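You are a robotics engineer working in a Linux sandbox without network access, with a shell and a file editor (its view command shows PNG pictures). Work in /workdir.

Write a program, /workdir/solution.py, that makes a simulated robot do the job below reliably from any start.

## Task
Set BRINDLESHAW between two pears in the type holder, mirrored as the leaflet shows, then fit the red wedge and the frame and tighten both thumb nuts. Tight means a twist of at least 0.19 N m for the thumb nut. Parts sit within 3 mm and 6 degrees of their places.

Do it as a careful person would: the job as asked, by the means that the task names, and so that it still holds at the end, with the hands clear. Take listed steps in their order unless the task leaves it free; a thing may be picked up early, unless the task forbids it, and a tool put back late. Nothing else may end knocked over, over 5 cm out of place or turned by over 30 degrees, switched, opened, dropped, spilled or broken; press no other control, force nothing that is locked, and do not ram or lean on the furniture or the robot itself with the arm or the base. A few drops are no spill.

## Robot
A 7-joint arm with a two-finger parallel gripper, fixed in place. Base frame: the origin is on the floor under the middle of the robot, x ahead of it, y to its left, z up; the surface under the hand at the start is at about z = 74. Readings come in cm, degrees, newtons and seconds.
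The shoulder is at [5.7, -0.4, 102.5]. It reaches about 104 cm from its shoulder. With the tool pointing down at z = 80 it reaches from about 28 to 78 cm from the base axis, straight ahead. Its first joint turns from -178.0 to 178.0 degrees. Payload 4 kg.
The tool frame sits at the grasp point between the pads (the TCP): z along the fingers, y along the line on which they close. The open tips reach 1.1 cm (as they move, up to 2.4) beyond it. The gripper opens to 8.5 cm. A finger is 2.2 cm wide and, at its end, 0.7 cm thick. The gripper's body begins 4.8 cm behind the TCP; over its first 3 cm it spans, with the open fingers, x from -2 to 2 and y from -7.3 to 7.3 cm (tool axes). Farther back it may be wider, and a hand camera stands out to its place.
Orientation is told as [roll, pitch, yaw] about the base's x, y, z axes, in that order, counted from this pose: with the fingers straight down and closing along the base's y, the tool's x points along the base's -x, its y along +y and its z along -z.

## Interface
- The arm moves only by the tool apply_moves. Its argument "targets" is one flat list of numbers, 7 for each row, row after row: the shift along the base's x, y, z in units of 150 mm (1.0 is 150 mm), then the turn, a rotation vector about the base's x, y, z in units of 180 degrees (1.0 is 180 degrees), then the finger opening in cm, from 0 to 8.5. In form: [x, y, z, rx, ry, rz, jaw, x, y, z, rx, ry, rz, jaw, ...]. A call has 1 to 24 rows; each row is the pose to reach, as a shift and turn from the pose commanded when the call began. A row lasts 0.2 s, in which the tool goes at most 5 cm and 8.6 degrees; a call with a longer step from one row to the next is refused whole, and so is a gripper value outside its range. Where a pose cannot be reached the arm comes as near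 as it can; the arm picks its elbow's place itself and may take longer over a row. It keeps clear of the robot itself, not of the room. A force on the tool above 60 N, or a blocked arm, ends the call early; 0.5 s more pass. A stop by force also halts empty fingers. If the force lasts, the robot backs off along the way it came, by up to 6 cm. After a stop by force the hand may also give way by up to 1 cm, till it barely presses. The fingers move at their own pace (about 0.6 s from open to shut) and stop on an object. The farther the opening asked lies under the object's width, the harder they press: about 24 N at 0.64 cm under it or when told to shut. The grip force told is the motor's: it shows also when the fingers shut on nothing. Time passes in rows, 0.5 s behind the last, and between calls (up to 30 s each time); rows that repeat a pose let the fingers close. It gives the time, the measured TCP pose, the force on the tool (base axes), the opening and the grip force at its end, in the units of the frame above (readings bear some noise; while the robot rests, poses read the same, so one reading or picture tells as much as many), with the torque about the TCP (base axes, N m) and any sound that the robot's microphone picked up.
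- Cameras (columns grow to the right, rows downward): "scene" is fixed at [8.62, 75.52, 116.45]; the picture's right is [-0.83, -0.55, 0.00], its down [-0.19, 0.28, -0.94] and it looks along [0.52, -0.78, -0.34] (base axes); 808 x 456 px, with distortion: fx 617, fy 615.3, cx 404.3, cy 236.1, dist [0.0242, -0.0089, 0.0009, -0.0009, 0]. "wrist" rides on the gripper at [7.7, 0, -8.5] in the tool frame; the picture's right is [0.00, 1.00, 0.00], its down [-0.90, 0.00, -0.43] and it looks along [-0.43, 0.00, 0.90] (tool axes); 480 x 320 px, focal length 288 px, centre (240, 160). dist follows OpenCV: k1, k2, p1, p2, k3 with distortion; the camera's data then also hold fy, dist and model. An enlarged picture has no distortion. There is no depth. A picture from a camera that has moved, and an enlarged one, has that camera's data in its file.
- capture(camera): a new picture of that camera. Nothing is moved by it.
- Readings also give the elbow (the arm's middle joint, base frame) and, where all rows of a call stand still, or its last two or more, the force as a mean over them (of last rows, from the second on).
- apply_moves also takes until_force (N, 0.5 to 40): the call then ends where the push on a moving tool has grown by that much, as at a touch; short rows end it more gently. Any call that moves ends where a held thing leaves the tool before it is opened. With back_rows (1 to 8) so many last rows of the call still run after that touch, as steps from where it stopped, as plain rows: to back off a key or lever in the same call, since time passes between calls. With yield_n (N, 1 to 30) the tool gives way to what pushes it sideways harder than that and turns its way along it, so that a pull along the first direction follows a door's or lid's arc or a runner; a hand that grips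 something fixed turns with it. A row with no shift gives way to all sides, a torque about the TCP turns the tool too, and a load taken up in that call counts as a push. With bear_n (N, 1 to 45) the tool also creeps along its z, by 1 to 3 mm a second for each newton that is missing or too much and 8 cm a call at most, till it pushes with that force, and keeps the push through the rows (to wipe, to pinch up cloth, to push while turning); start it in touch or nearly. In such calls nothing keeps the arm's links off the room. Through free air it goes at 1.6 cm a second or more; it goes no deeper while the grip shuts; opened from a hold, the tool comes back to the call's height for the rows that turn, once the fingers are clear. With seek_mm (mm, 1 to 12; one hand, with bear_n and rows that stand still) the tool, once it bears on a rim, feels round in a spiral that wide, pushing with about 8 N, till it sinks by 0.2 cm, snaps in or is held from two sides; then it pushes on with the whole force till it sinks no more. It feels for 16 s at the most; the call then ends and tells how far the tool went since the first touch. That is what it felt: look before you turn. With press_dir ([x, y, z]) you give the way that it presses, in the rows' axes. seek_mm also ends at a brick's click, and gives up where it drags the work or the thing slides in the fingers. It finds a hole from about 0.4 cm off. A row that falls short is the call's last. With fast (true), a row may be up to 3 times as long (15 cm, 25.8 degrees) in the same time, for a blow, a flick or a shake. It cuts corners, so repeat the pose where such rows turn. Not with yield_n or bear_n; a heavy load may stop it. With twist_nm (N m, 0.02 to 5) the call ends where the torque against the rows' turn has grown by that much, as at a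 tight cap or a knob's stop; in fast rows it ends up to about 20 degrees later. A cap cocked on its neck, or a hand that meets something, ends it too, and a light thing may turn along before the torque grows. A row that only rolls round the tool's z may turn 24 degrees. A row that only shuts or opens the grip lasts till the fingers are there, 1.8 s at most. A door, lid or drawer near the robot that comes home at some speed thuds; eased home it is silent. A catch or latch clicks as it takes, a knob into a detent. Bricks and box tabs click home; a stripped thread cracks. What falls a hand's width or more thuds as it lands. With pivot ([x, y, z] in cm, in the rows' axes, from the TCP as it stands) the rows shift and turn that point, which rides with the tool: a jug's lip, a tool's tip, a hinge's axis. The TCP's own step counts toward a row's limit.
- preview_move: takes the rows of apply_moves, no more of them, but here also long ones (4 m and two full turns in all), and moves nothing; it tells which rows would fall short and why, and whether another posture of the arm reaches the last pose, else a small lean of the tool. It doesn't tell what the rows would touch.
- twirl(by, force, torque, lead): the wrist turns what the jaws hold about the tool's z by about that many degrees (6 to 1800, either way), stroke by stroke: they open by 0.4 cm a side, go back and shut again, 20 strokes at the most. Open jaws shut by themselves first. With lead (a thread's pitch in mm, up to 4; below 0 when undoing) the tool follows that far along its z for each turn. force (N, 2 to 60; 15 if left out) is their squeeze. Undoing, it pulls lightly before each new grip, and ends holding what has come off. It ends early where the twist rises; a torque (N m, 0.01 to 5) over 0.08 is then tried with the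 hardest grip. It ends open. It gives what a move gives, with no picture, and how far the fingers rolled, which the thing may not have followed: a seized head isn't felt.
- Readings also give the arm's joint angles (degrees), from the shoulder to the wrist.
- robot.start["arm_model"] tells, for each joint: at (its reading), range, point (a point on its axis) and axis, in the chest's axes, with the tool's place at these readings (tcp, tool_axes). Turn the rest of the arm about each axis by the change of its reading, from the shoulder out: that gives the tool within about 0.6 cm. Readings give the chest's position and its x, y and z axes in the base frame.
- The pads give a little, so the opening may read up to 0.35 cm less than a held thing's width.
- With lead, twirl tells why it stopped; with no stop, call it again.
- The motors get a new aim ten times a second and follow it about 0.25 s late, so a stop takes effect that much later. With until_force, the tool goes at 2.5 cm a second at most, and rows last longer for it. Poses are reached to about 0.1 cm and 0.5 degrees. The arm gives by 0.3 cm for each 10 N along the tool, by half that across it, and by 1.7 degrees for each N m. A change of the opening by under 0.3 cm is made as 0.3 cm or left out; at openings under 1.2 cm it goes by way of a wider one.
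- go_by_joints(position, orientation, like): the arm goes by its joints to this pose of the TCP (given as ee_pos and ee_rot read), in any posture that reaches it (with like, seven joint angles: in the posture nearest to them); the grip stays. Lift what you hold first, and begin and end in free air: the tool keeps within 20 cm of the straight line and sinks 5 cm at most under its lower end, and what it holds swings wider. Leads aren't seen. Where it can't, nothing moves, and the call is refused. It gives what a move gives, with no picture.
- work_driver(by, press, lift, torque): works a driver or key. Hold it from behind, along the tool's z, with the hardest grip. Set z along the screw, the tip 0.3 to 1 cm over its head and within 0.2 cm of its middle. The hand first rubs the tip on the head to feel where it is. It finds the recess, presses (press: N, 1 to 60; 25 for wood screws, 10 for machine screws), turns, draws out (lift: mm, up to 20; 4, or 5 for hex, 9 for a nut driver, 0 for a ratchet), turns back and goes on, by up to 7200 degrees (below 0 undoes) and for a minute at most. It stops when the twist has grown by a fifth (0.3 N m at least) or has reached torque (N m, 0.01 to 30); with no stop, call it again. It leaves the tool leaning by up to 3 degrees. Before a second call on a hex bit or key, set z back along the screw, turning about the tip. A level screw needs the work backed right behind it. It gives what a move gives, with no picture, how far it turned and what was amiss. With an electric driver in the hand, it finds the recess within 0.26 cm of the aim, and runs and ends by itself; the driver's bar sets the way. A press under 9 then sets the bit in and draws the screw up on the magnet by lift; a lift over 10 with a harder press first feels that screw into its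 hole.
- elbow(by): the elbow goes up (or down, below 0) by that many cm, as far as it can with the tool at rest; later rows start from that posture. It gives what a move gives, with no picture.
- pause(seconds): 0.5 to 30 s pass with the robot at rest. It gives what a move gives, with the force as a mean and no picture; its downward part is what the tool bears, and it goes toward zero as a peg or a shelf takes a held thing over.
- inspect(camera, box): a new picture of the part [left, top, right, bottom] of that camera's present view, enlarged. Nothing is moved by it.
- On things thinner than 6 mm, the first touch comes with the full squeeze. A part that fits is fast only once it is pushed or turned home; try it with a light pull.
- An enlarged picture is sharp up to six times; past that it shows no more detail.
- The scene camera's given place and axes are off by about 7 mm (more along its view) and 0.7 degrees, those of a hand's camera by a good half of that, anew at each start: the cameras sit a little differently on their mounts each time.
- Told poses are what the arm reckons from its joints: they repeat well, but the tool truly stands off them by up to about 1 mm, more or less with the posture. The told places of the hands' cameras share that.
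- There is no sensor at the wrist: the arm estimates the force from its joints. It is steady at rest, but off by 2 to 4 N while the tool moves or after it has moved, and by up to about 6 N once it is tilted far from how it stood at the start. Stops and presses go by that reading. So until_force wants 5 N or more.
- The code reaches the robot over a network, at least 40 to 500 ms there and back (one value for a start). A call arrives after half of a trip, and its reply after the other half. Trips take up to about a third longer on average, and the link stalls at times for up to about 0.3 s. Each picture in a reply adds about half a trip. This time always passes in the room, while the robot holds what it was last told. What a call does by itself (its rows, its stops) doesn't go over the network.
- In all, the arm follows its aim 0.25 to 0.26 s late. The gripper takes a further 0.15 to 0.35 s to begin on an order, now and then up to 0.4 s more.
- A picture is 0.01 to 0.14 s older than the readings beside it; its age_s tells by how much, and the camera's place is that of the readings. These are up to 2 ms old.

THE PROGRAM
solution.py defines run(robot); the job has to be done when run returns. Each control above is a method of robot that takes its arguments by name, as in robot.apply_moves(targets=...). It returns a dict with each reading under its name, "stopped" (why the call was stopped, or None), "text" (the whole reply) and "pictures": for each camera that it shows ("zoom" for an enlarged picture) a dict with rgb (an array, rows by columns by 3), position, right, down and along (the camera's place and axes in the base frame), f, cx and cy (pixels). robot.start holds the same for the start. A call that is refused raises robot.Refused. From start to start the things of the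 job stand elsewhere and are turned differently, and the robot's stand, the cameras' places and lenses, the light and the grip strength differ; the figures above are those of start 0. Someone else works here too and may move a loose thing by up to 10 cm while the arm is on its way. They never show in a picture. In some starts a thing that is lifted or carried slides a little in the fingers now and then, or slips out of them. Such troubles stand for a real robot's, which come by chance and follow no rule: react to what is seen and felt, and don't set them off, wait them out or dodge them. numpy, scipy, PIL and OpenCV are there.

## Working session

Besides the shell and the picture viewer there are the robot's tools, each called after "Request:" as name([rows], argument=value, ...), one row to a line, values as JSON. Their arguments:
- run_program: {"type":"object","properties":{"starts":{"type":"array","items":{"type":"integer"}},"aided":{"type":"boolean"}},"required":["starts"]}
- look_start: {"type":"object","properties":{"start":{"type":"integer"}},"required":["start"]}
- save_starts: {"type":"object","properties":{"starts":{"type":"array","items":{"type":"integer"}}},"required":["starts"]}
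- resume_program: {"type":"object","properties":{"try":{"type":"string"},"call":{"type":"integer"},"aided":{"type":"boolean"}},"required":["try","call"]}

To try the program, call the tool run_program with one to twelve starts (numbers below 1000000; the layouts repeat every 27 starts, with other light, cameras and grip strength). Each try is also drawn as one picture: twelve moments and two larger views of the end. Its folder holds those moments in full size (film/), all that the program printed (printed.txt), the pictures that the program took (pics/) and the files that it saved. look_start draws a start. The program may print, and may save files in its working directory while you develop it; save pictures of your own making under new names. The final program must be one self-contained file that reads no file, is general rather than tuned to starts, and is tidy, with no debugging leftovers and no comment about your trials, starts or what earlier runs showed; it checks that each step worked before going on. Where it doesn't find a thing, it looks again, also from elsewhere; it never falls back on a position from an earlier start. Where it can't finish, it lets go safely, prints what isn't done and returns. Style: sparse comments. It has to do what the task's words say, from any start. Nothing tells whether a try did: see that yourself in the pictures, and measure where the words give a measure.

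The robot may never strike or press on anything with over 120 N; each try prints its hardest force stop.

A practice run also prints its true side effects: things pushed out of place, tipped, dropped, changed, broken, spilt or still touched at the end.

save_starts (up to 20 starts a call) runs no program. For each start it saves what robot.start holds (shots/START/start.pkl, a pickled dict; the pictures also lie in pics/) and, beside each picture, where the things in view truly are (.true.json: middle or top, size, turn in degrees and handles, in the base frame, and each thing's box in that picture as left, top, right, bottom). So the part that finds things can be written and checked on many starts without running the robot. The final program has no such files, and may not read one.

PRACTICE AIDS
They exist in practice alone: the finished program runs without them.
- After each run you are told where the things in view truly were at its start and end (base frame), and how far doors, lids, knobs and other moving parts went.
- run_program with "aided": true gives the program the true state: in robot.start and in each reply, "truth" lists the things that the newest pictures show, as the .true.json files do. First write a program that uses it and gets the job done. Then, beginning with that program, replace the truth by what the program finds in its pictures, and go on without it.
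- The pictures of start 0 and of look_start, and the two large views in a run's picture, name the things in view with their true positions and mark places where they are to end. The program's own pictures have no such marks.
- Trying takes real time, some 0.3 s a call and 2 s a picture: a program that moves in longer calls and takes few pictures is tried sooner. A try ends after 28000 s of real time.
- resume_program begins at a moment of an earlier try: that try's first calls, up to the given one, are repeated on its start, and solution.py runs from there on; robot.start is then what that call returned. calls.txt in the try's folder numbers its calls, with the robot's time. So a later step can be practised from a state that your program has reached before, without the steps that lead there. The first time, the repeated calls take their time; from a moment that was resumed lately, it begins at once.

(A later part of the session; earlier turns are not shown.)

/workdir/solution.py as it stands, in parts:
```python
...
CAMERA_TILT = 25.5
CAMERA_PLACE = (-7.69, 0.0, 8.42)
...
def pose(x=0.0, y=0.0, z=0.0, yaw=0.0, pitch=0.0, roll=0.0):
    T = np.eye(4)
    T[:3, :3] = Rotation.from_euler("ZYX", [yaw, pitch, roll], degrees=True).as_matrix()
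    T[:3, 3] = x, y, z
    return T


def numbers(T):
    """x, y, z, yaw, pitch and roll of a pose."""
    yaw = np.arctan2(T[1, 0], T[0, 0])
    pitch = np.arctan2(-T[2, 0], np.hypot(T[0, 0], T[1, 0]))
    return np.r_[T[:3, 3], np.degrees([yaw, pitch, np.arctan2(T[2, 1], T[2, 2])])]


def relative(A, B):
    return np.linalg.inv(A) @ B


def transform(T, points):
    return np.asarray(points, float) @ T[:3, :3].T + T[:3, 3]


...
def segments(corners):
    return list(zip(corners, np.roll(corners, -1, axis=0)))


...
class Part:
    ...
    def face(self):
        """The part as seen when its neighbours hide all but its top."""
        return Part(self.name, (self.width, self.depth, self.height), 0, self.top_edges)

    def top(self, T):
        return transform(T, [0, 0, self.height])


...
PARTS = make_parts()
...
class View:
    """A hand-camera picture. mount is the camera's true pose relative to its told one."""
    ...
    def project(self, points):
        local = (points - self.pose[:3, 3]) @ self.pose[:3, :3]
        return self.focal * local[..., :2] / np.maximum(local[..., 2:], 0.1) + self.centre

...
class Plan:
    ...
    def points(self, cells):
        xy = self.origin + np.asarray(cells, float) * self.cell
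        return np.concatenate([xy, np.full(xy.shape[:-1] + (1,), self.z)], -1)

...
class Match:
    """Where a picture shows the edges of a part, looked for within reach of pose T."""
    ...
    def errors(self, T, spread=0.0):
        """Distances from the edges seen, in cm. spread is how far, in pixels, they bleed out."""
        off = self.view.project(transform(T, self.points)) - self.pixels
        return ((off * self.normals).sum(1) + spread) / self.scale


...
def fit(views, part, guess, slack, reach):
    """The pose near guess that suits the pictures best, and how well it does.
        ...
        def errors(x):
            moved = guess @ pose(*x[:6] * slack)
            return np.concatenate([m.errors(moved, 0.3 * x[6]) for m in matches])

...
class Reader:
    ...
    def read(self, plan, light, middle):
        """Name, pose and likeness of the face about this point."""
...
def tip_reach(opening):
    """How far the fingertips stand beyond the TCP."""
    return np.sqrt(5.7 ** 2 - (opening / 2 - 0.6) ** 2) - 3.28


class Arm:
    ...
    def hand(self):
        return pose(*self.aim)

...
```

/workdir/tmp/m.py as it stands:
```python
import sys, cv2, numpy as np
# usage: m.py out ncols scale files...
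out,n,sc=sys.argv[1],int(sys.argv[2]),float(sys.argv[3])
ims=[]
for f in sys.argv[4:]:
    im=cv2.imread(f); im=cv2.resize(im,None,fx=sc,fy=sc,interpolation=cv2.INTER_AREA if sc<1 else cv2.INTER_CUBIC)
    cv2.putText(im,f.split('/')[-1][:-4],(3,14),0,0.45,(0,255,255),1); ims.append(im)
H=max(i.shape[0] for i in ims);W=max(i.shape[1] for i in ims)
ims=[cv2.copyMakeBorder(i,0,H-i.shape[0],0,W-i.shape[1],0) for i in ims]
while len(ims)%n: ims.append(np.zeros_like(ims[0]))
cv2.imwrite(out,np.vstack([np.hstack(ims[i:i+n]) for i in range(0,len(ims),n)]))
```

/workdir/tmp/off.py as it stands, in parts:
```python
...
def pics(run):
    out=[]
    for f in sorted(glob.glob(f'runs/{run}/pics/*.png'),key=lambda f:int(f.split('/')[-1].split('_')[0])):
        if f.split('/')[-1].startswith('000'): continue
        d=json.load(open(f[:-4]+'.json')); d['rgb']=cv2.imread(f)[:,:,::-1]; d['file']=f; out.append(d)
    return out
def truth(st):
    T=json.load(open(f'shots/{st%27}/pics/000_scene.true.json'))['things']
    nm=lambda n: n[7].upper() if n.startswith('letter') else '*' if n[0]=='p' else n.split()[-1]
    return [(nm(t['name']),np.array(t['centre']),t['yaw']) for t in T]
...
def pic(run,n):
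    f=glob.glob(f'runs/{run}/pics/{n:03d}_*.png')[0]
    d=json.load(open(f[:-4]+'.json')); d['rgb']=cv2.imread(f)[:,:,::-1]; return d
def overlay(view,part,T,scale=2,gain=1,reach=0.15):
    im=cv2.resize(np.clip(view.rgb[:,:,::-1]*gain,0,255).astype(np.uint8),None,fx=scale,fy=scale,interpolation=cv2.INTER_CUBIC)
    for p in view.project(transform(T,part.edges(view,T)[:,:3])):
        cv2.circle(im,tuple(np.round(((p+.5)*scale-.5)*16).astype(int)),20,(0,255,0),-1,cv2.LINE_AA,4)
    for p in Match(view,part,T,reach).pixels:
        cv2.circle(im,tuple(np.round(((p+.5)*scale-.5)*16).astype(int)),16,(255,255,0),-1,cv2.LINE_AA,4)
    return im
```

```bash
cd /workdir && ls runs/021_start5/pics | tr '\n' ' '; grep -n -E " 1(5[0-9]|6[0-9]|7[0-9])\.[0-9] s" runs/021_start5/calls.txt | tr '\n' ';'
```

```text
000_scene.json 000_scene.png 000_wrist.json 000_wrist.png 004_wrist.json 004_wrist.png 007_zoom.json 007_zoom.png 009_zoom.json 009_zoom.png 012_zoom.json 012_zoom.png 014_zoom.json 014_zoom.png 017_zoom.json 017_zoom.png 019_zoom.json 019_zoom.png 021_zoom.json 021_zoom.png 024_zoom.json 024_zoom.png 026_zoom.json 026_zoom.png 029_zoom.json 029_zoom.png 031_zoom.json 031_zoom.png 034_zoom.json 034_zoom.png 039_wrist.json 039_wrist.png 040_zoom.json 040_zoom.png 041_zoom.json 041_zoom.png 044_wrist.json 044_wrist.png 045_zoom.json 045_zoom.png 046_zoom.json 046_zoom.png 048_wrist.json 048_wrist.png 049_zoom.json 049_zoom.png 050_zoom.json 050_zoom.png 054_wrist.json 054_wrist.png 055_zoom.json 055_zoom.png 056_zoom.json 056_zoom.png 059_wrist.json 059_wrist.png 060_zoom.json 060_zoom.png 061_zoom.json 061_zoom.png 065_wrist.json 065_wrist.png 066_zoom.json 066_zoom.png 067_zoom.json 067_zoom.png 070_wrist.json 070_wrist.png 071_zoom.json 071_zoom.png 072_zoom.json 072_zoom.png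 076_zoom.json 076_zoom.png 080_zoom.json 080_zoom.png 087_zoom.json 087_zoom.png 097_zoom.json 097_zoom.png 100_zoom.json 100_zoom.png 104_zoom.json 104_zoom.png 111_zoom.json 111_zoom.png 121_zoom.json 121_zoom.png 124_zoom.json 124_zoom.png 127_zoom.json 127_zoom.png 136_zoom.json 136_zoom.png 139_wrist.json 139_wrist.png 140_zoom.json 140_zoom.png 142_zoom.json 142_zoom.png 143_zoom.json 143_zoom.png 146_wrist.json 146_wrist.png 147_zoom.json 147_zoom.png 148_zoom.json 148_zoom.png 152_wrist.json 152_wrist.png 153_zoom.json 153_zoom.png 154_zoom.json 154_zoom.png 156_wrist.json 156_wrist.png 157_zoom.json 157_zoom.png 158_zoom.json 158_zoom.png 160_wrist.json 160_wrist.png 161_zoom.json 161_zoom.png 162_zoom.json 162_zoom.png 164_wrist.json 164_wrist.png 165_zoom.json 165_zoom.png 166_zoom.json 166_zoom.png 170_wrist.json 170_wrist.png 171_zoom.json 171_zoom.png 172_zoom.json 172_zoom.png 175_wrist.json 175_wrist.png 176_zoom.json 176_zoom.png 177_zoom.json 177_zoom.png 181_wrist.json 181_wrist.png 182_zoom.json 182_zoom.png 183_zoom.json 183_zoom.png 186_wrist.json 186_wrist.png 187_zoom.json 187_zoom.png 188_zoom.json 188_zoom.png 190_wrist.json 190_wrist.png 191_zoom.json 191_zoom.png 192_zoom.json 192_zoom.png 194_wrist.json 194_wrist.png 195_zoom.json 195_zoom.png 196_zoom.json 196_zoom.png 200_wrist.json 200_wrist.png 201_zoom.json 201_zoom.png 202_zoom.json 202_zoom.png 205_wrist.json 205_wrist.png 206_zoom.json 206_zoom.png 207_zoom.json 207_zoom.png 210_wrist.json 210_wrist.png 211_zoom.json 211_zoom.png 212_zoom.json 212_zoom.png 216_wrist.json 216_wrist.png 217_zoom.json 217_zoom.png 218_zoom.json 218_zoom.png 221_wrist.json 221_wrist.png 222_zoom.json 222_zoom.png 223_zoom.json 223_zoom.png 226_wrist.json 226_wrist.png 227_zoom.json 227_zoom.png 228_zoom.json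 228_zoom.png 232_wrist.json 232_wrist.png 233_zoom.json 233_zoom.png 234_zoom.json 234_zoom.png 236_wrist.json 236_wrist.png 237_zoom.json 237_zoom.png 238_zoom.json 238_zoom.png 240_wrist.json 240_wrist.png 241_zoom.json 241_zoom.png 242_zoom.json 242_zoom.png 244_wrist.json 244_wrist.png 245_zoom.json 245_zoom.png 246_zoom.json 246_zoom.png 106:106 150.5 s apply_moves;107:107 152.3 s apply_moves;108:108 154.3 s apply_moves;109:109 155.9 s apply_moves;110:110 157.8 s apply_moves;111:111 158.8 s apply_moves;112:112 163.0 s apply_moves;113:113 163.1 s inspect;114:114 165.1 s apply_moves;115:115 166.0 s elbow;116:116 166.1 s capture;117:117 166.4 s inspect;118:118 166.7 s inspect;119:119 167.0 s inspect;120:120 170.4 s apply_moves;121:121 172.0 s elbow;122:122 172.1 s capture;123:123 172.2 s inspect;124:124 172.4 s inspect;125:125 174.5 s apply_moves;126:126 175.4 s elbow;127:127 175.5 s capture;128:128 175.7 s inspect;129:129 175.8 s inspect;130:130 177.9 s apply_moves;131:131 178.0 s capture;132:132 178.2 s inspect;133:133 178.3 s inspect;
```

```bash
cd /workdir && P=runs/021_start5/pics; python3 tmp/m.py tmp/a.png 2 1.4 $P/136_zoom.png $P/139_wrist.png $P/142_zoom.png $P/140_zoom.png; grep -n "" runs/021_start8/log.txt | grep -B3 -A3 "way up" | head -8; ls runs/021_start8/pics | grep png | sed -n 36,70p | tr '\n' ' '
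```

```text
51:set I [ 0.02  0.    0.   -0.   -0.    0.  ] 1.0
52:elbow [-36.2, 34.2, 13.2, 96.9, -22.8, 25.6, 24.0] [0.07 0.02 0.03 0.12 0.1  0.1 ]
53:crowding [0.1 0.1 0.1 0.1 0.1 0.1 0.1 0.1]
54:way up [2.32 2.22]
55:examine N [ 52.52 -44.12  74.33 -96.18  -0.     0.  ] 1.0
56:crowding [0.1 0.1 0.1 0.1 0.1 0.1 0.1 0.1]
57:gripped N 2.01 41.5 True [ 52.56 -43.69  77.59 263.82   0.     0.  ] [1.7, 0.7, 0.4] 215.6
--
070_zoom.png 073_zoom.png 075_zoom.png 085_zoom.png 095_zoom.png 097_zoom.png 100_zoom.png 107_zoom.png 117_zoom.png 119_zoom.png 122_zoom.png 129_zoom.png 138_zoom.png 141_zoom.png 144_zoom.png 151_zoom.png 160_zoom.png 164_zoom.png 168_zoom.png 169_zoom.png 175_zoom.png 184_zoom.png 188_zoom.png 190_zoom.png 197_zoom.png 205_zoom.png 210_zoom.png 212_zoom.png 219_zoom.png 227_zoom.png 232_zoom.png 234_zoom.png 241_zoom.png 249_zoom.png 253_zoom.png 
```

View /workdir/tmp/a.png

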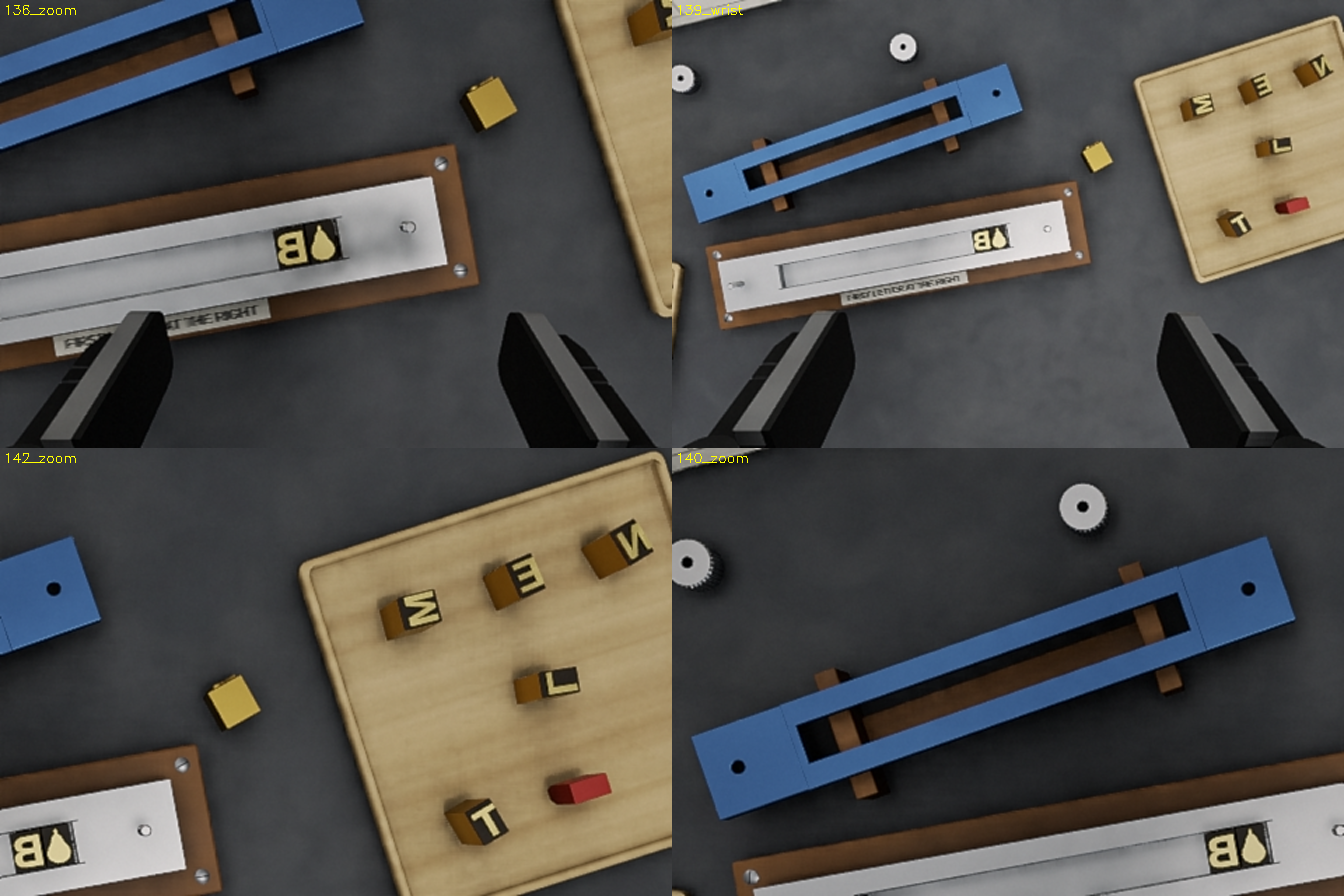

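```bash
cd /workdir && grep -n -A14 "examine wedge" runs/021_start4/log.txt | cut -c1-150 | head -24;  grep -n -A12 "examine wedge" runs/021_start2/log.txt | cut -c1-150; for s in 2 4 6 8 10; do grep -h "wedge" runs/021_start$s/log.txt | grep -v seen | cut -c1-120; done;  ls runs/021_start4/pics | grep png | tail -42 | tr '\n' ' '; echo; ls runs/021_start2/pics | grep png | tail -32 | tr '\n' ' '
```

```text
167:examine wedge [ 48.32 -30.31  74.55 142.6   -0.     0.  ] 0.99
168-crowding [0.1 0.1 0.1 0.1 0.1 0.1 0.1]
169-gripped wedge 2.01 44.1 True [ 47.82 -29.93  77.8  142.6    0.     0.  ] [-0.6, -0.1, 2.3] 483.0
170-held wedge [-0.16  0.03 -0.13 -0.39  1.27  0.28] 0.8 tight 0.75  487.9
171- bring 2.9 True [ 0.03  0.02  2.86 -0.09 -0.23 -0.21] [-1.3, -0.2, -0.6]
172- bring 1.0 True [ 0.05  0.03  1.09 -0.09 -0.23 -0.21] [-0.3, -0.2, 4.2]
173- bring 0.15 False [ 0.04  0.04  1.09 -0.09 -0.23 -0.11] [0.3, 0.4, 3.1]
174-BLOCKED
175-held wedge [-0.38  0.01 -0.58 -0.32 -0.81 -0.1 ] 0.81 tight 0.73 SLID 496.0
176- bring 2.9 True [-0.03  0.01  2.77 -0.4  -0.14 -0.02] [-0.5, -0.9, 0.2]
177- bring 1.0 False [-0.02 -0.01  1.63 -0.4  -0.14 -0.02] [-0.6, -0.5, 1.8]
178-TROUBLE a move ended early: stopped in row 3: the force on the tool changed by as much as was asked; the commanded pose now lies on the row's line
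179-held wedge [ 0.13 -0.01  0.07  0.82 -0.32  0.07] 0.84 tight 0.79  503.7
180- bring 1.0 True [-0.04 -0.01  0.96  0.32 -0.26  0.15] [1.2, -0.3, -0.2]
181- bring -0.5 True [ 0.01 -0.04 -0.45  0.31  0.04 -0.15] [-0.9, -0.8, 1.3]
--
184:examine wedge [ 45.96  -0.03  74.15 179.45  -0.     0.  ] 1.0
185-crowding [0.1 0.1 0.1 0.1 0.1 0.1]
186-gripped wedge 2.01 45.1 True [ 45.33  -0.03  77.41 179.45   0.     0.  ] [-1.7, -0.7, 1.7] 522.9
187-held wedge [-0.2   0.03 -0.11 -0.05  1.46  0.27] 0.78 tight 0.73  527.9
188- bring 2.9 True [-0.    0.06  2.88  0.45 -0.04  0.07] [-0.4, 0.3, -0.5]
189- bring 1.0 True [-0.02  0.01  0.97  0.45 -0.04  0.07] [-1.8, -0.3, 1.3]
190- bring 0.15 True [-0.05  0.02  0.14  0.45 -0.04  0.07] [-1.1, -1.1, 1.2]
191- bring 0.15 True [-0.05  0.03  0.16  0.45 -0.04  0.07] [-1.0, -1.4, 1.1]
159:examine wedge [ 41.43 -38.3   74.36 167.06  -0.     0.  ] 0.99
160-crowding [0.1 0.1 0.1 0.1 0.1 0.1 0.1 0.1]
161-gripped wedge 1.99 31.9 True [ 40.82 -38.15  77.62 -12.94   0.     0.  ] [-4.4, -1.8, 0.0] 486.6
162-held wedge [ 0.28  0.16 -0.28 -0.35 -0.64  0.01] 0.58 tight 0.52 SLID 496.9
163- bring 2.9 True [ 0.05  0.    2.88 -0.17 -0.24 -0.09] [-3.4, -1.6, -0.6]
164- bring 1.0 True [ 0.06  0.02  0.96 -0.17 -0.24 -0.09] [-2.8, -2.5, -1.7]
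165- bring 0.15 True [ 0.04  0.05  0.18 -0.17 -0.24 -0.09] [-4.4, -2.5, -1.8]
166- bring 0.15 True [ 0.04  0.06  0.2  -0.17 -0.24 -0.09] [-4.4, -2.5, -1.7]
167- bring -0.5 False [ 0.22  0.05 -0.23 -0.17 -0.44  0.01] [-5.5, -3.5, -0.5]
168-set wedge [-0.08 -0.03  0.   -0.05 -0.    0.  ] 1.0
169-elbow [2.8, 14.2, 14.7, 99.1, -7.4, 41.9, 7.5] [ 0.02  0.01  0.04 -0.05 -0.1   0.  ]
170-crowding [0 0]
171-examine frame [ 61.21  -8.08  75.46 -91.76  -0.     0.  ] 0.95
examine wedge [ 41.43 -38.3   74.36 167.06  -0.     0.  ] 0.99
gripped wedge 1.99 31.9 True [ 40.82 -38.15  77.62 -12.94   0.     0.  ] [-4.4, -1.8, 0.0] 486.6
held wedge [ 0.28  0.16 -0.28 -0.35 -0.64  0.01] 0.58 tight 0.52 SLID 496.9
set wedge [-0.08 -0.03  0.   -0.05 -0.    0.  ] 1.0
examine wedge [ 48.32 -30.31  74.55 142.6   -0.     0.  ] 0.99
gripped wedge 2.01 44.1 True [ 47.82 -29.93  77.8  142.6    0.     0.  ] [-0.6, -0.1, 2.3] 483.0
held wedge [-0.16  0.03 -0.13 -0.39  1.27  0.28] 0.8 tight 0.75  487.9
held wedge [-0.38  0.01 -0.58 -0.32 -0.81 -0.1 ] 0.81 tight 0.73 SLID 496.0
held wedge [ 0.13 -0.01  0.07  0.82 -0.32  0.07] 0.84 tight 0.79  503.7
examine wedge [ 45.96  -0.03  74.15 179.45  -0.     0.  ] 1.0
gripped wedge 2.01 45.1 True [ 45.33  -0.03  77.41 179.45   0.     0.  ] [-1.7, -0.7, 1.7] 522.9
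held wedge [-0.2   0.03 -0.11 -0.05  1.46  0.27] 0.78 tight 0.73  527.9
set wedge [ 0.   -0.    0.   -0.58 -0.    0.  ] 0.78
examine wedge [  47.73  -51.11   74.43 -144.51   -0.      0.  ] 1.0
gripped wedge 1.99 25.9 True [ 48.24 -50.74  77.69 215.49   0.     0.  ] [-1.4, 0.1, 0.4] 621.5
held wedge [ 0.15  0.05 -0.1   0.11 -0.29  0.09] 0.7 tight 0.65  626.8
set wedge [-0.04  0.03  0.   -0.04 -0.    0.  ] 0.99
examine wedge [ 43.82 -34.79  74.42 159.46  -0.     0.  ] 1.0
gripped wedge 2.01 41.8 True [ 43.23 -34.57  77.68 159.46   0.     0.  ] [1.9, 0.8, -0.3] 495.8
held wedge [-0.12  0.06 -0.05  0.32  1.16 -0.05] 0.87 tight 0.82  500.9
set wedge [-0.06 -0.    0.   -0.92 -0.    0.  ] 0.74
examine wedge [ 43.29 -34.83  74.32 165.73  -0.     0.  ] 1.0
gripped wedge 2.0 34.6 True [ 42.68 -34.67  77.58 -14.27   0.     0.  ] [0.1, 0.2, -0.8] 515.2
held wedge [ 0.1   0.03 -0.11 -0.53 -0.61  0.51] 0.63 tight 0.58  525.5
set wedge [-0.03 -0.02  0.    0.12 -0.    0.  ] 0.97
337_zoom.png 344_zoom.png 352_zoom.png 355_zoom.png 357_zoom.png 364_zoom.png 370_zoom.png 375_zoom.png 383_zoom.png 385_zoom.png 391_zoom.png 400_zoom.png 403_zoom.png 405_zoom.png 411_zoom.png 413_zoom.png 415_zoom.png 417_zoom.png 419_zoom.png 426_zoom.png 428_zoom.png 434_zoom.png 442_zoom.png 444_zoom.png 452_zoom.png 454_zoom.png 460_zoom.png 468_zoom.png 472_zoom.png 476_zoom.png 479_zoom.png 485_zoom.png 487_zoom.png 493_zoom.png 499_zoom.png 501_zoom.png 507_zoom.png 515_zoom.png 519_zoom.png 523_zoom.png 526_zoom.png 532_wrist.png 
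310_zoom.png 313_zoom.png 315_zoom.png 322_zoom.png 330_zoom.png 335_zoom.png 338_zoom.png 344_zoom.png 353_zoom.png 356_zoom.png 359_zoom.png 367_zoom.png 375_zoom.png 379_zoom.png 381_zoom.png 387_zoom.png 389_zoom.png 395_zoom.png 398_zoom.png 404_zoom.png 411_zoom.png 415_zoom.png 419_zoom.png 423_zoom.png 431_zoom.png 433_zoom.png 440_zoom.png 447_zoom.png 451_zoom.png 455_zoom.png 458_zoom.png 464_wrist.png 
```

```bash
cd /workdir && P=runs/021_start4/pics; Q=runs/021_start2/pics; python3 tmp/m.py tmp/a.png 3 1.0 $P/357_zoom.png $P/364_zoom.png $P/370_zoom.png $P/375_zoom.png $P/391_zoom.png $P/400_zoom.png $Q/359_zoom.png $Q/367_zoom.png $Q/375_zoom.png runs/021_start8/pics/168_zoom.png runs/021_start8/pics/169_zoom.png runs/021_start8/pics/175_zoom.png
```

```text
(no output)
```

View /workdir/tmp/a.png

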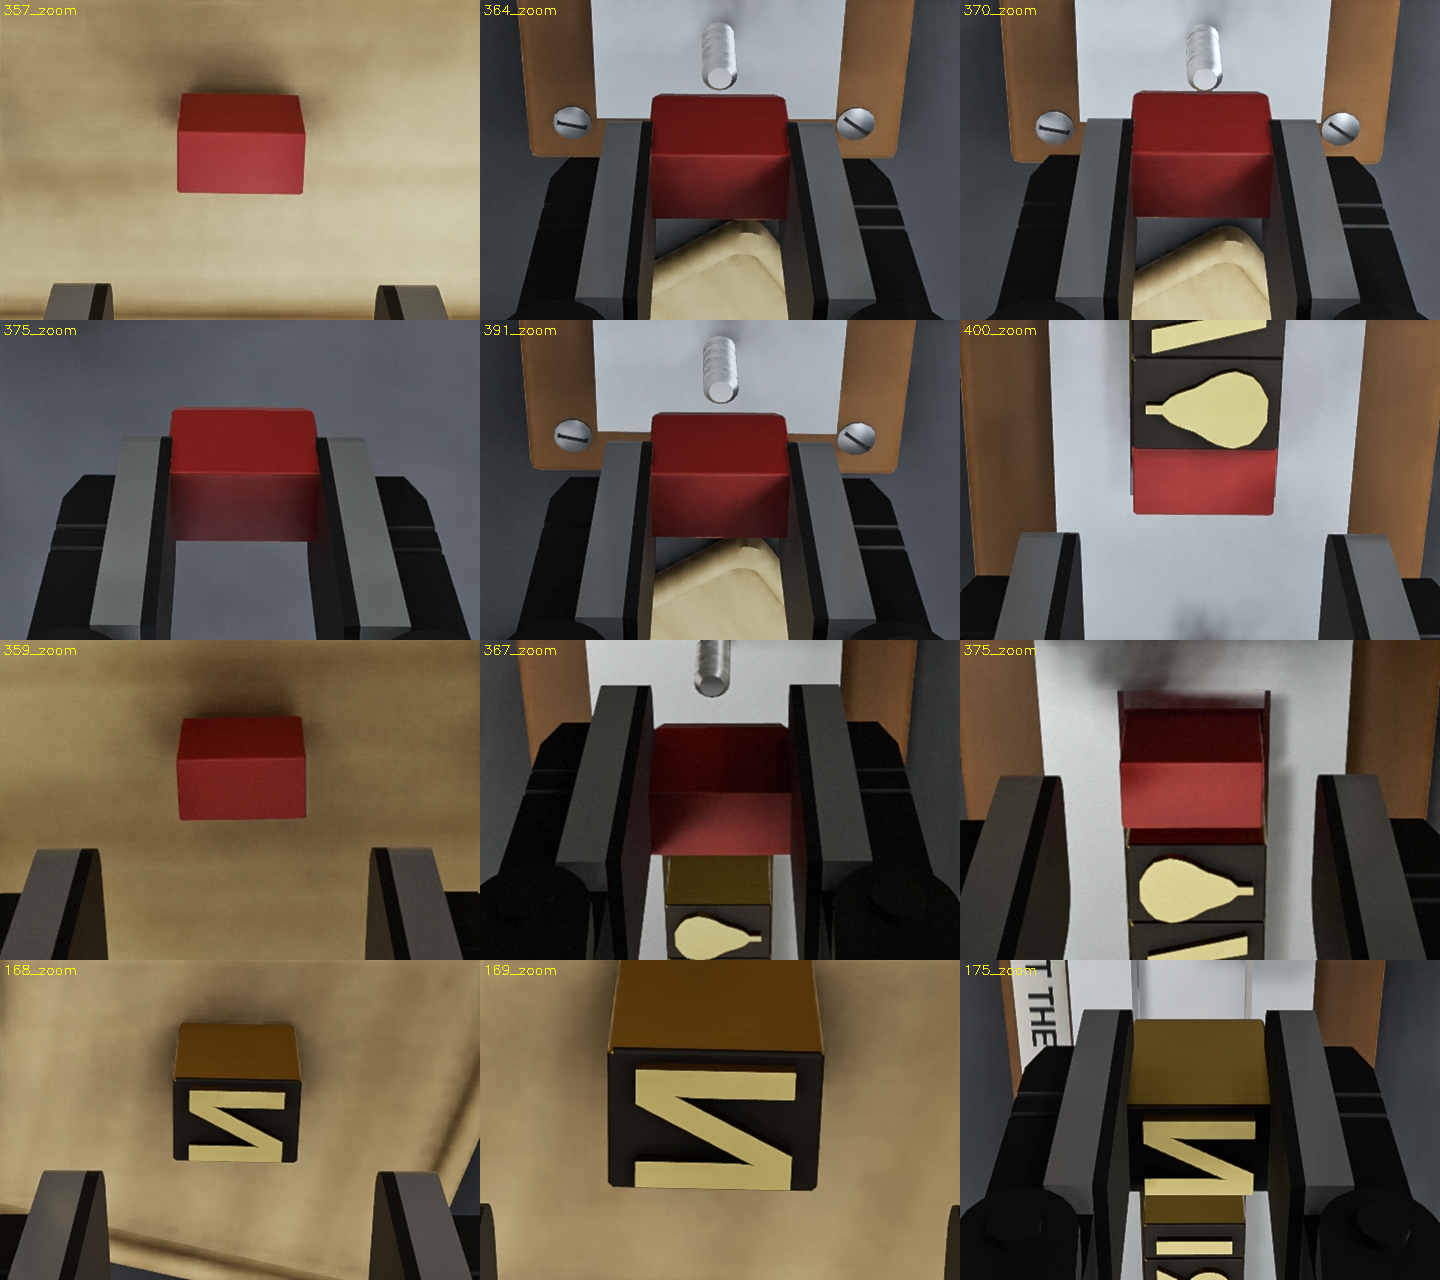

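```bash
cd /workdir && grep '"N"' -A2 faces.txt; cat > tmp/n.py <<'E'
from off import *
import solution
solution.dbg=lambda *a:None
N=PARTS['N']; o=N.outline[0]; print(o); print(-o)
# all close-ups of N
res=[]
for run in sorted(glob.glob('runs/0[12]*_start*')):
    r=run.split('/')[1]
    try: S=pickle.load(open(run+'/state.pkl','rb')); log=open(run+'/log.txt').read()
    except Exception: continue
    if 'tint' not in S: continue
    st=int(r.split('start')[1])
    try: tr=[t for t in truth(st) if t[0]=='N'][0]
    except Exception: continue
    T=pose(*tr[1][:2],74.4,tr[2])
    for d in pics(r):
        v=View(d,S['mount'],S['tint'])
        px=v.project(N.top(T)); dist=np.linalg.norm(v.pose[:3,3]-N.top(T))
        if v.focal/dist>45 and np.abs(px-[240,160]).max()<60:
            out=[]
            for yaw in (0,180):
                F,q=fit([v],N.face(),T@pose(yaw=yaw),(0.3,0.3,0.2,3,0.5,0.5),0.2)
                m=Match(v,N.face(),F,0.08); e=m.errors(F)
                out.append(np.minimum(np.abs(e-np.median(e)),0.02).mean()*1000)
            print(r,d['file'][-12:],round(v.focal/dist),round(q,2),np.array(out))
            res.append((r,d['file']))
pickle.dump(res,open('tmp/npics.pkl','wb'))
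E
python3 tmp/n.py
```

```text
    "N": (1.50, "-629,733 -627,-734 -258,-733 344,339 341,-734 625,-732 627,732 267,732 -346,-353 "
                "-339,732"),
    "O": (1.72, "-188,741 -350,693 -489,611 -593,504 -670,372 -711,256 -742,81 -736,-97 -712,-241 "
[[-0.63  0.73]
 [-0.63 -0.73]
 [-0.26 -0.73]
 [ 0.34  0.34]
 [ 0.34 -0.73]
 [ 0.62 -0.73]
 [ 0.63  0.73]
 [ 0.27  0.73]
 [-0.35 -0.35]
 [-0.34  0.73]]
[[ 0.63 -0.73]
 [ 0.63  0.73]
 [ 0.26  0.73]
 [-0.34 -0.34]
 [-0.34  0.73]
 [-0.62  0.73]
 [-0.63 -0.73]
 [-0.27 -0.73]
 [ 0.35  0.35]
 [ 0.34 -0.73]]
019_start4 162_zoom.png 64 0.99 [2.4  4.02]
019_start4 163_zoom.png 104 1.0 [1.49 3.44]
021_start10 194_zoom.png 64 1.0 [2.15 4.  ]
021_start10 195_zoom.png 103 1.0 [1.41 3.13]
021_start2 168_zoom.png 64 0.99 [3.18 4.89]
021_start2 169_zoom.png 104 1.0 [2.   3.93]
021_start4 169_zoom.png 64 1.0 [2.57 4.05]
021_start4 170_zoom.png 105 1.0 [1.68 3.53]
021_start6 166_zoom.png 63 0.99 [2.07 3.17]
021_start6 167_zoom.png 102 1.0 [1.38 3.13]
021_start8 168_zoom.png 64 1.0 [3.41 3.18]
021_start8 169_zoom.png 108 1.0 [2.25 2.16]
```

```bash
cd /workdir && cat > tmp/n2.py <<'E'
from off import *
import solution
solution.dbg=lambda *a:None
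N=PARTS['N']
for r,f in pickle.load(open('tmp/npics.pkl','rb')):
    S=pickle.load(open(f'runs/{r}/state.pkl','rb')); st=int(r.split('start')[1])
    tr=[t for t in truth(st) if t[0]=='N'][0]; T=pose(*tr[1][:2],74.4,tr[2])
    v=View(pic(r,int(f.split('/')[-1][:3])),S['mount'],S['tint'])
    F,q=fit([v],N.face(),T,(0.3,0.3,0.2,3,0.5,0.5),0.2)
    m=Match(v,N.face(),F,0.08); e=m.errors(F)
    o=N.outline[0]; out=[]
    for a,b in segments(o):
        d=(b-a)/np.linalg.norm(b-a); t=(m.points[:,:2]-a)@d; n=np.abs(np.cross(d,m.points[:,:2]-a))
        s=(n<1e-3)&(t>0.05)&(t<np.linalg.norm(b-a)-0.05)
        out.append(np.median(e[s])*1000)
    print(r,f[-12:],np.array(out).round(0), numbers(relative(F,v.pose))[:3].round())
E
python3 tmp/n2.py 2>/dev/null
```

```text
019_start4 162_zoom.png [-4. -4. -6. -4. -5. -2. -5. -3. -5. -5.] [-8. -0. 17.]
019_start4 163_zoom.png [-1.  1. -3. -1. -1.  1. -2. -1. -1. -2.] [-8.  0. 17.]
021_start10 194_zoom.png [-2. -2. -3. -3.  1. -0. -3.  0. -2. -3.] [-9.  0. 17.]
021_start10 195_zoom.png [ 1.  1. -1. -1.  1.  1. -1.  1.  1. -0.] [-9.  0. 17.]
021_start2 168_zoom.png [-5. -3. -8. -4. -5.  1. -5. -3. -7. -8.] [-8.  0. 17.]
021_start2 169_zoom.png [-2. -1. -4. -1. -1.  2. -4. -1. -2. -3.] [-8.  0. 17.]
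021_start4 169_zoom.png [-4. -4. -5. -4. -5. -2. -6. -3. -3. -7.] [-8. -0. 17.]
021_start4 170_zoom.png [-1. -0. -3. -2. -0.  1. -2. -0. -1. -3.] [-8. -0. 17.]
021_start6 166_zoom.png [-5. -7. -6. -7. -3. -7. -4. -7. -5. -6.] [-3.  1. 19.]
021_start6 167_zoom.png [-2. -3. -3. -4. -3. -2. -3. -3. -4. -4.] [-3.  1. 19.]
021_start8 168_zoom.png [ 3. -7. -1. -5. -3. -3. -0. -5.  1. -3.] [ 8.  0. 16.]
021_start8 169_zoom.png [ 4. -3.  1. -2. -2. -1.  0. -2.  1.  0.] [ 8.  0. 16.]
```

```bash
cd /workdir && sed -i 's/out.append(np.minimum(np.abs(e-np.median(e)),0.02).mean()\*1000)/out.append(np.sqrt(np.minimum((e-np.median(e))**2,0.012**2).mean())*1000)/' tmp/n.py && python3 tmp/n.py | tail -12
cat > tmp/w.py <<'E'
from off import *
import solution
solution.dbg=lambda *a:None
W=PARTS['wedge']
class HW(Wedge):
    def edges(self,view,T):
        e=super().edges(view,T)
        return e[np.abs(e[:,4])>0.9]
class HW2(Wedge):
    def edges(self,view,T):
        e=super().edges(view,T)
        return e[(np.abs(e[:,4])>0.9)&(np.abs(e[:,1])<0.7)]
cam=pose(*CAMERA_PLACE,pitch=-CAMERA_TILT)@np.array([[0,1,0,0],[1,0,0,0],[0,0,-1,0],[0,0,0,1]])
out=[]
for run in sorted(glob.glob('runs/0[12]*_start*')):
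    r=run.split('/')[1]
    try: S=pickle.load(open(run+'/state.pkl','rb'))
    except Exception: continue
    for d in pics(r):
        c=d['rgb'][120:200,200:280].reshape(-1,3).mean(0)
        if d['f']<1000 or c[0]<2.2*c[1]: continue
        v=View(d,S['mount'],S.get('tint',1.0)); hand=v.told@np.linalg.inv(cam)
        if v.focal/288<3.2 : continue
        best=None
        g=[hand@np.linalg.inv(pose(-0.63,0,0.85+tip_reach(2),yaw)) for yaw in (0,180)]
        px=[np.abs(v.project(transform(T,[0,0,1.4]))-[240,160]).max() for T in g]
        if min(px)>25: continue
        T=g[int(np.argmin(px))]
        s=f'{r} {d["file"][-12:]} {np.argmin(px)}'
        for P in (W,HW(),HW2()):
            F,q=fit([v],P,T,(0.4,0.1,0.3,1,5,0.3),0.3)
            s+=f' | {numbers(relative(hand,F))[[0,2]]-numbers(relative(hand,T))[[0,2]]} {numbers(relative(T,F))[4]:.1f} {q:.2f}'
        print(s); out.append(overlay(v,W,T,gain=1.5))
cv2.imwrite('tmp/a.png',np.vstack([np.hstack(out[i:i+2]) for i in (0,len(out)-4,len(out)-2)]))
E
python3 tmp/w.py
```

```text
019_start4 162_zoom.png 64 0.99 [3.19 4.7 ]
019_start4 163_zoom.png 104 1.0 [2.07 4.  ]
021_start10 194_zoom.png 64 1.0 [2.97 4.72]
021_start10 195_zoom.png 103 1.0 [2.02 3.73]
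021_start2 168_zoom.png 64 0.99 [4.   5.74]
021_start2 169_zoom.png 104 1.0 [2.71 4.6 ]
021_start4 169_zoom.png 64 1.0 [3.29 4.67]
021_start4 170_zoom.png 105 1.0 [2.33 4.11]
021_start6 166_zoom.png 63 0.99 [2.89 3.9 ]
021_start6 167_zoom.png 102 1.0 [2.12 3.64]
021_start8 168_zoom.png 64 1.0 [4.34 3.94]
021_start8 169_zoom.png 108 1.0 [2.87 2.68]
018_start3 418_zoom.png 1 | [ 0.27 -1.34] -18.5 0.15 | [-0.21 -0.09] 0.9 0.06 | [-0.21 -0.09] 0.9 0.06
021_start10 395_zoom.png 1 | [ 0.69 -1.58] -12.7 0.11 | [-0.18 -0.08] 0.8 0.03 | [-0.18 -0.08] 0.8 0.04
021_start2 375_zoom.png 1 | [ 1.47 -1.79] 4.9 0.28 | [ 0.7  -0.22] 17.8 0.33 | [ 0.7  -0.22] 17.8 0.37
021_start6 518_zoom.png 1 | [-0.18 -0.07] 0.1 0.11 | [-0.29 -0.16] -0.1 0.06 | [-0.19 -0.13] -1.0 0.04
```

```bash
cd /workdir && sed -i 's/if v.focal\/288<3.2 : continue/if not 2.6<v.focal\/288<3.3 : continue/; s/if d\[.f.\]<1000 or/if d["f"]<700 or/' tmp/w.py && python3 tmp/w.py
```

```text
012_start0 379_zoom.png 0 | [ 0.04 -0.41] -1.6 0.67 | [-0.01 -0.33] -1.8 0.87 | [-0.02 -0.31] -1.9 0.99
018_start1 357_zoom.png 1 | [ 0.2  -0.35] 1.0 0.75 | [ 0.17 -0.3 ] 1.1 0.93 | [ 0.17 -0.3 ] 1.1 0.99
019_start4 349_zoom.png 1 | [ 0.08 -0.18] 1.7 0.77 | [ 0.19 -0.33] 1.4 0.97 | [ 0.19 -0.33] 1.4 1.00
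021_start10 387_zoom.png 0 | [ 0.24 -0.25] -0.3 0.59 | [ 0.19 -0.17] -0.6 0.93 | [ 0.18 -0.17] -0.6 0.91
021_start2 367_zoom.png 0 | [ 0.15 -0.24] -0.5 0.57 | [ 0.16 -0.24] -0.6 0.86 | [ 0.14 -0.22] -0.8 0.93
021_start4 364_zoom.png 1 | [ 0.29 -0.31] 1.1 0.76 | [ 0.27 -0.28] 1.3 0.97 | [ 0.28 -0.29] 1.2 1.00
021_start4 370_zoom.png 1 | [ 0.47 -0.58] 0.7 0.78 | [ 0.31 -0.32] 1.5 0.97 | [ 0.3  -0.31] 1.5 1.00
021_start4 375_zoom.png 1 | [ 0.25 -0.28] 0.7 0.65 | [ 0.19 -0.19] 1.0 0.96 | [ 0.19 -0.18] 1.0 1.00
021_start4 391_zoom.png 1 | [ 0.32 -0.4 ] 0.9 0.71 | [ 0.28 -0.33] 1.1 0.97 | [ 0.27 -0.32] 1.1 1.00
021_start6 510_zoom.png 0 | [ 0.29 -0.25] -0.2 0.66 | [ 0.3  -0.26] -0.1 0.80 | [ 0.29 -0.25] -0.1 0.84
021_start8 364_zoom.png 1 | [ 0.13 -0.15] 1.2 0.79 | [ 0.23 -0.32] 0.8 0.98 | [ 0.23 -0.32] 0.8 1.00
```

View /workdir/tmp/a.png

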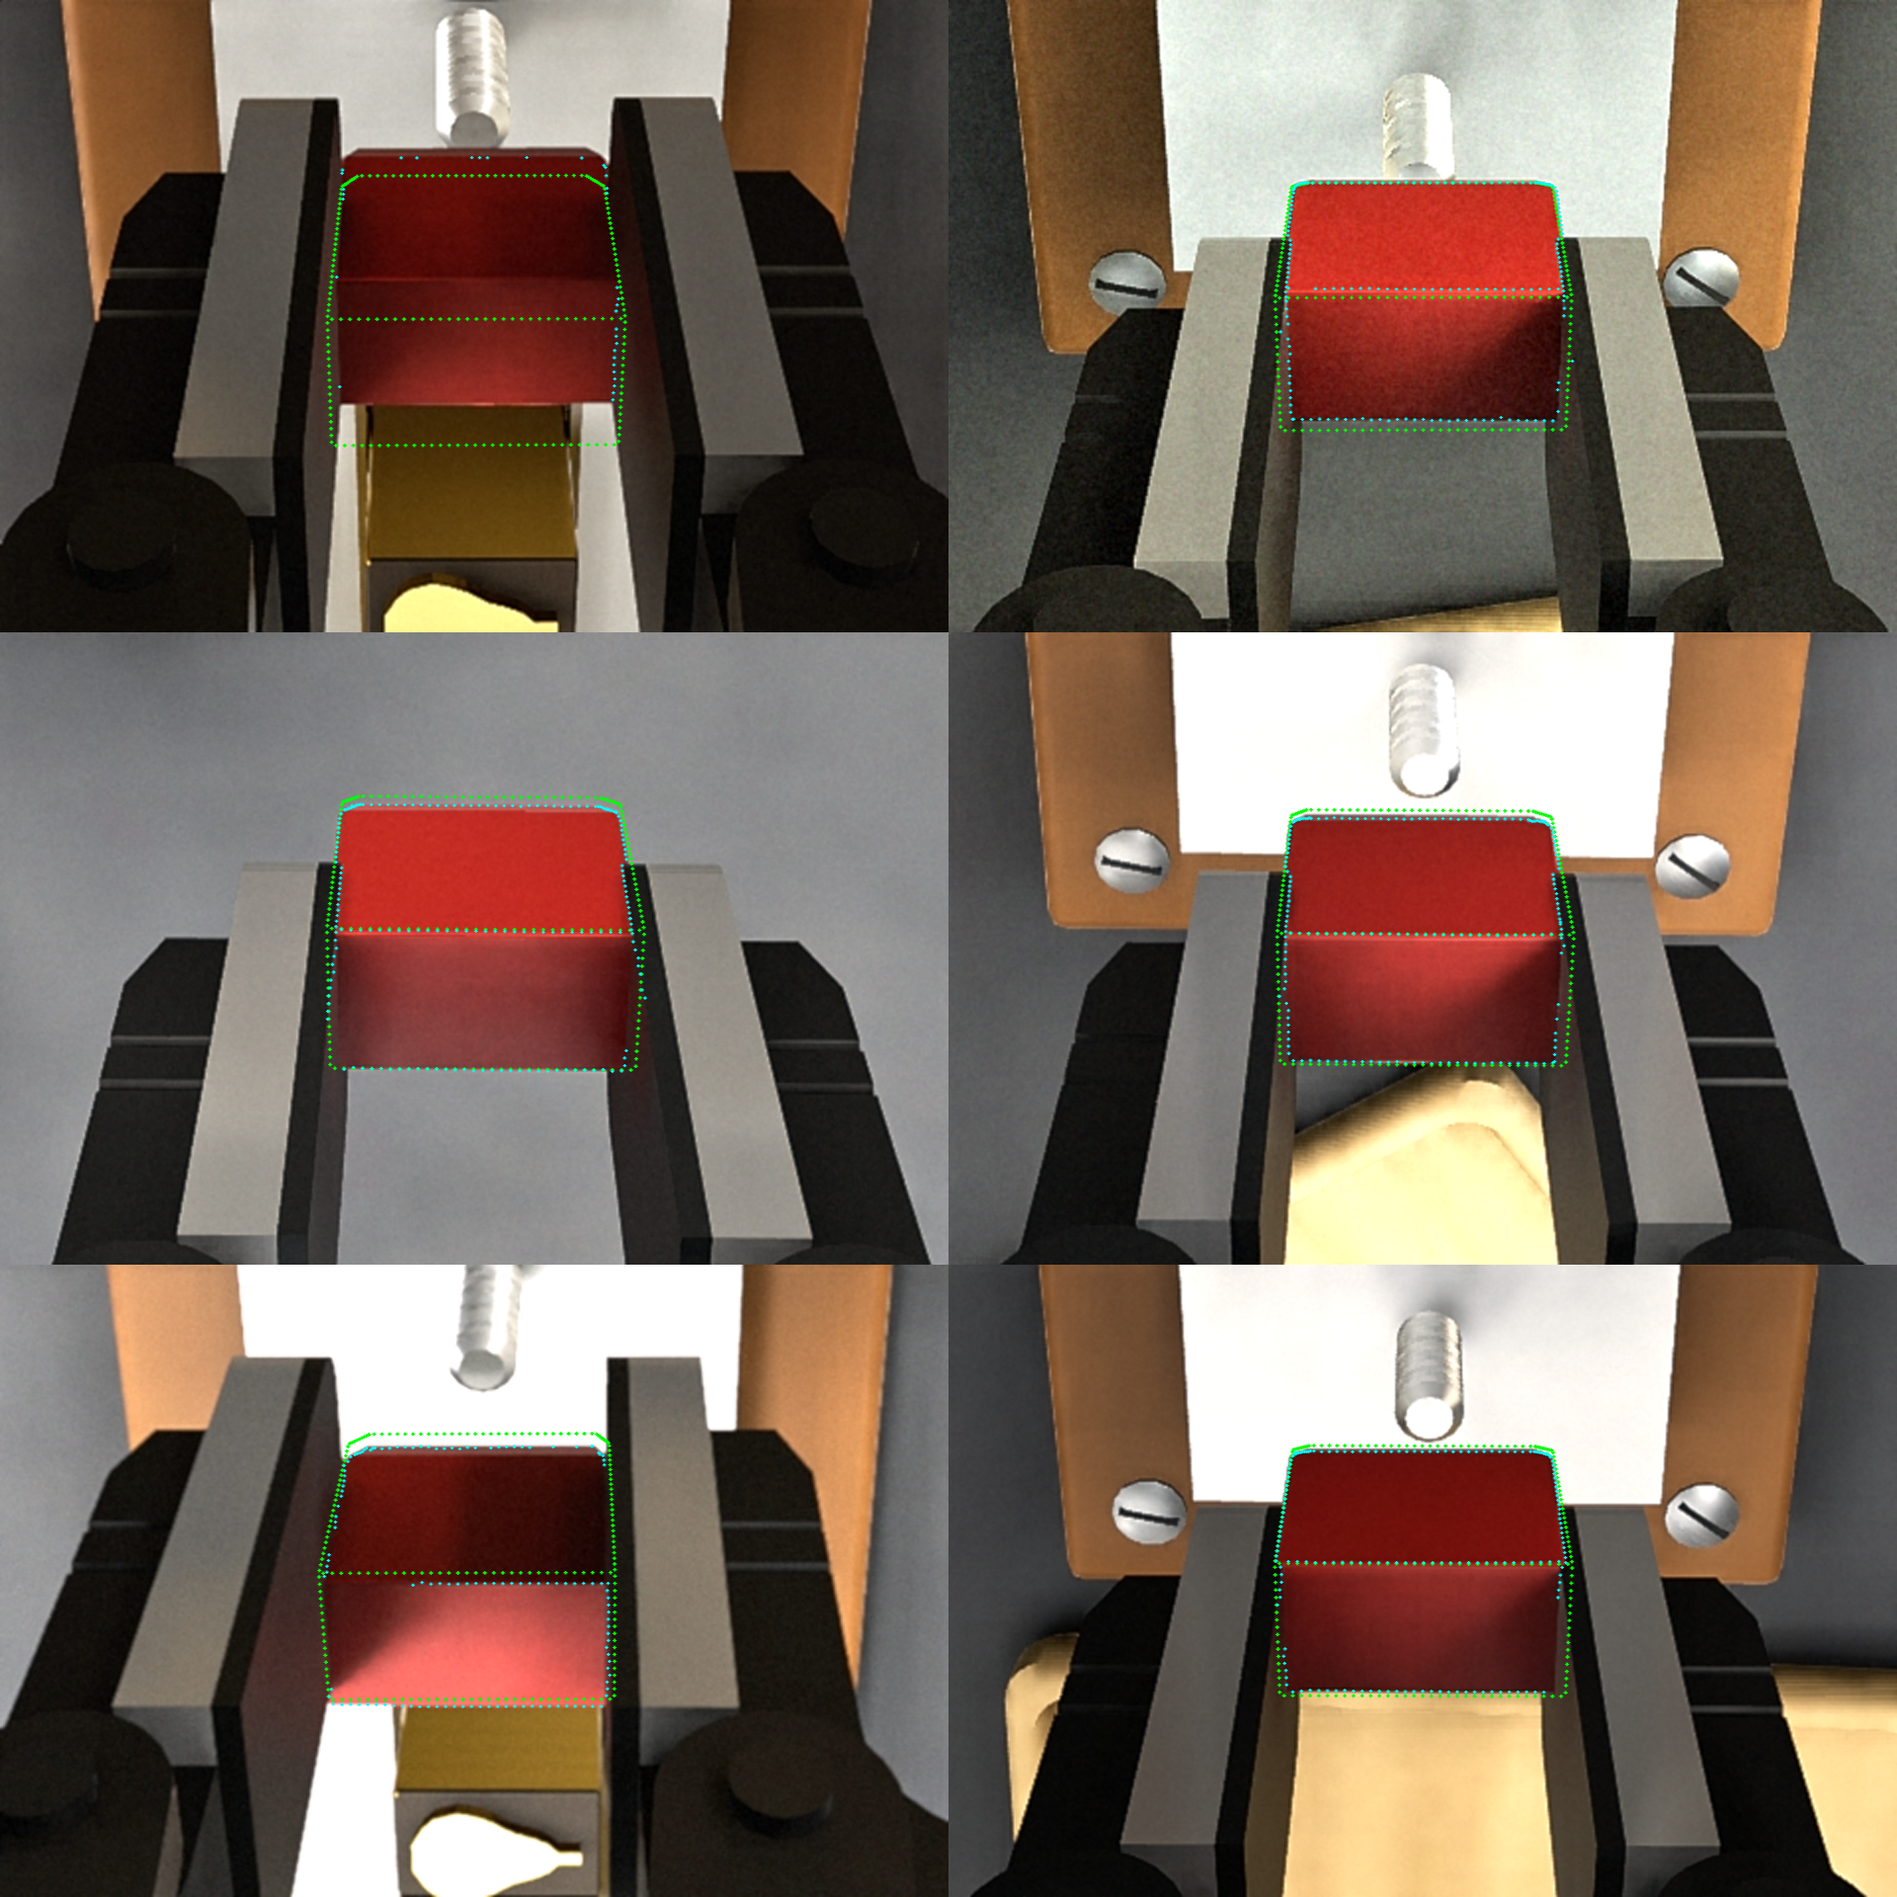

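```bash
cd /workdir && python3 - <<'E'
s=open('tmp/w.py').read()
s=s.replace('''class HW2(Wedge):
    def edges(self,view,T):
        e=super().edges(view,T)
        return e[(np.abs(e[:,4])>0.9)&(np.abs(e[:,1])<0.7)]''','''class BW(Wedge):
    def __init__(self):
        super().__init__(); self.corners=self.corners.copy(); self.corners[:4]=self.corners[4:8]*[.9,.9,1.1]
class HW2(BW):
    def edges(self,view,T):
        e=super().edges(view,T)
        return e[(np.abs(e[:,4])>0.9)&(np.abs(e[:,1])<0.8)]
class HW3(BW):
    def edges(self,view,T):
        e=super().edges(view,T)
        return e[(np.abs(e[:,4])>0.9)|(e[:,2]<0.85)]''').replace('(W,HW(),HW2())','(BW(),HW2(),HW3())')
open('tmp/w.py','w').write(s)
E
python3 tmp/w.py
```

```text
012_start0 379_zoom.png 0 | [-0.   -0.37] -1.2 0.61 | [-0.25 -0.12] -0.2 0.94 | [-0.2  -0.18] -0.1 0.85
018_start1 357_zoom.png 1 | [ 0.18 -0.36] 0.3 0.73 | [ 0.11 -0.25] 0.6 0.97 | [ 0.08 -0.19] 0.8 0.97
019_start4 349_zoom.png 1 | [ 0.08 -0.23] 0.4 0.78 | [ 0.07 -0.22] 0.4 1.00 | [ 0.05 -0.19] 0.5 0.95
021_start10 387_zoom.png 0 | [-0.17  0.15] 1.7 0.54 | [-0.18  0.15] 1.7 0.90 | [-0.17  0.14] 1.7 0.79
021_start2 367_zoom.png 0 | [ 0.02 -0.16] 1.4 0.43 | [-0.13  0.02] 1.3 0.86 | [-0.11 -0.01] 1.4 0.75
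021_start4 364_zoom.png 1 | [ 0.25 -0.33] -0.3 0.72 | [ 0.15 -0.17] 0.2 1.00 | [ 0.14 -0.15] 0.3 0.94
021_start4 370_zoom.png 1 | [ 0.31 -0.41] -0.2 0.77 | [ 0.18 -0.2 ] 0.4 1.00 | [ 0.16 -0.16] 0.6 0.95
021_start4 375_zoom.png 1 | [ 0.14 -0.19] -0.5 0.66 | [ 0.05 -0.06] -0.1 1.00 | [ 0.07 -0.08] -0.1 0.92
021_start4 391_zoom.png 1 | [ 0.23 -0.33] -0.4 0.74 | [ 0.14 -0.2 ] -0.0 1.00 | [ 0.13 -0.18] 0.1 0.95
021_start6 510_zoom.png 0 | [ 0.13 -0.16] 2.4 0.55 | [-0.02  0.04] 2.0 0.85 | [-0.01  0.02] 2.0 0.72
021_start8 364_zoom.png 1 | [ 0.11 -0.18] 0.2 0.79 | [ 0.15 -0.24] -0.0 1.00 | [ 0.12 -0.19] 0.2 0.96
```

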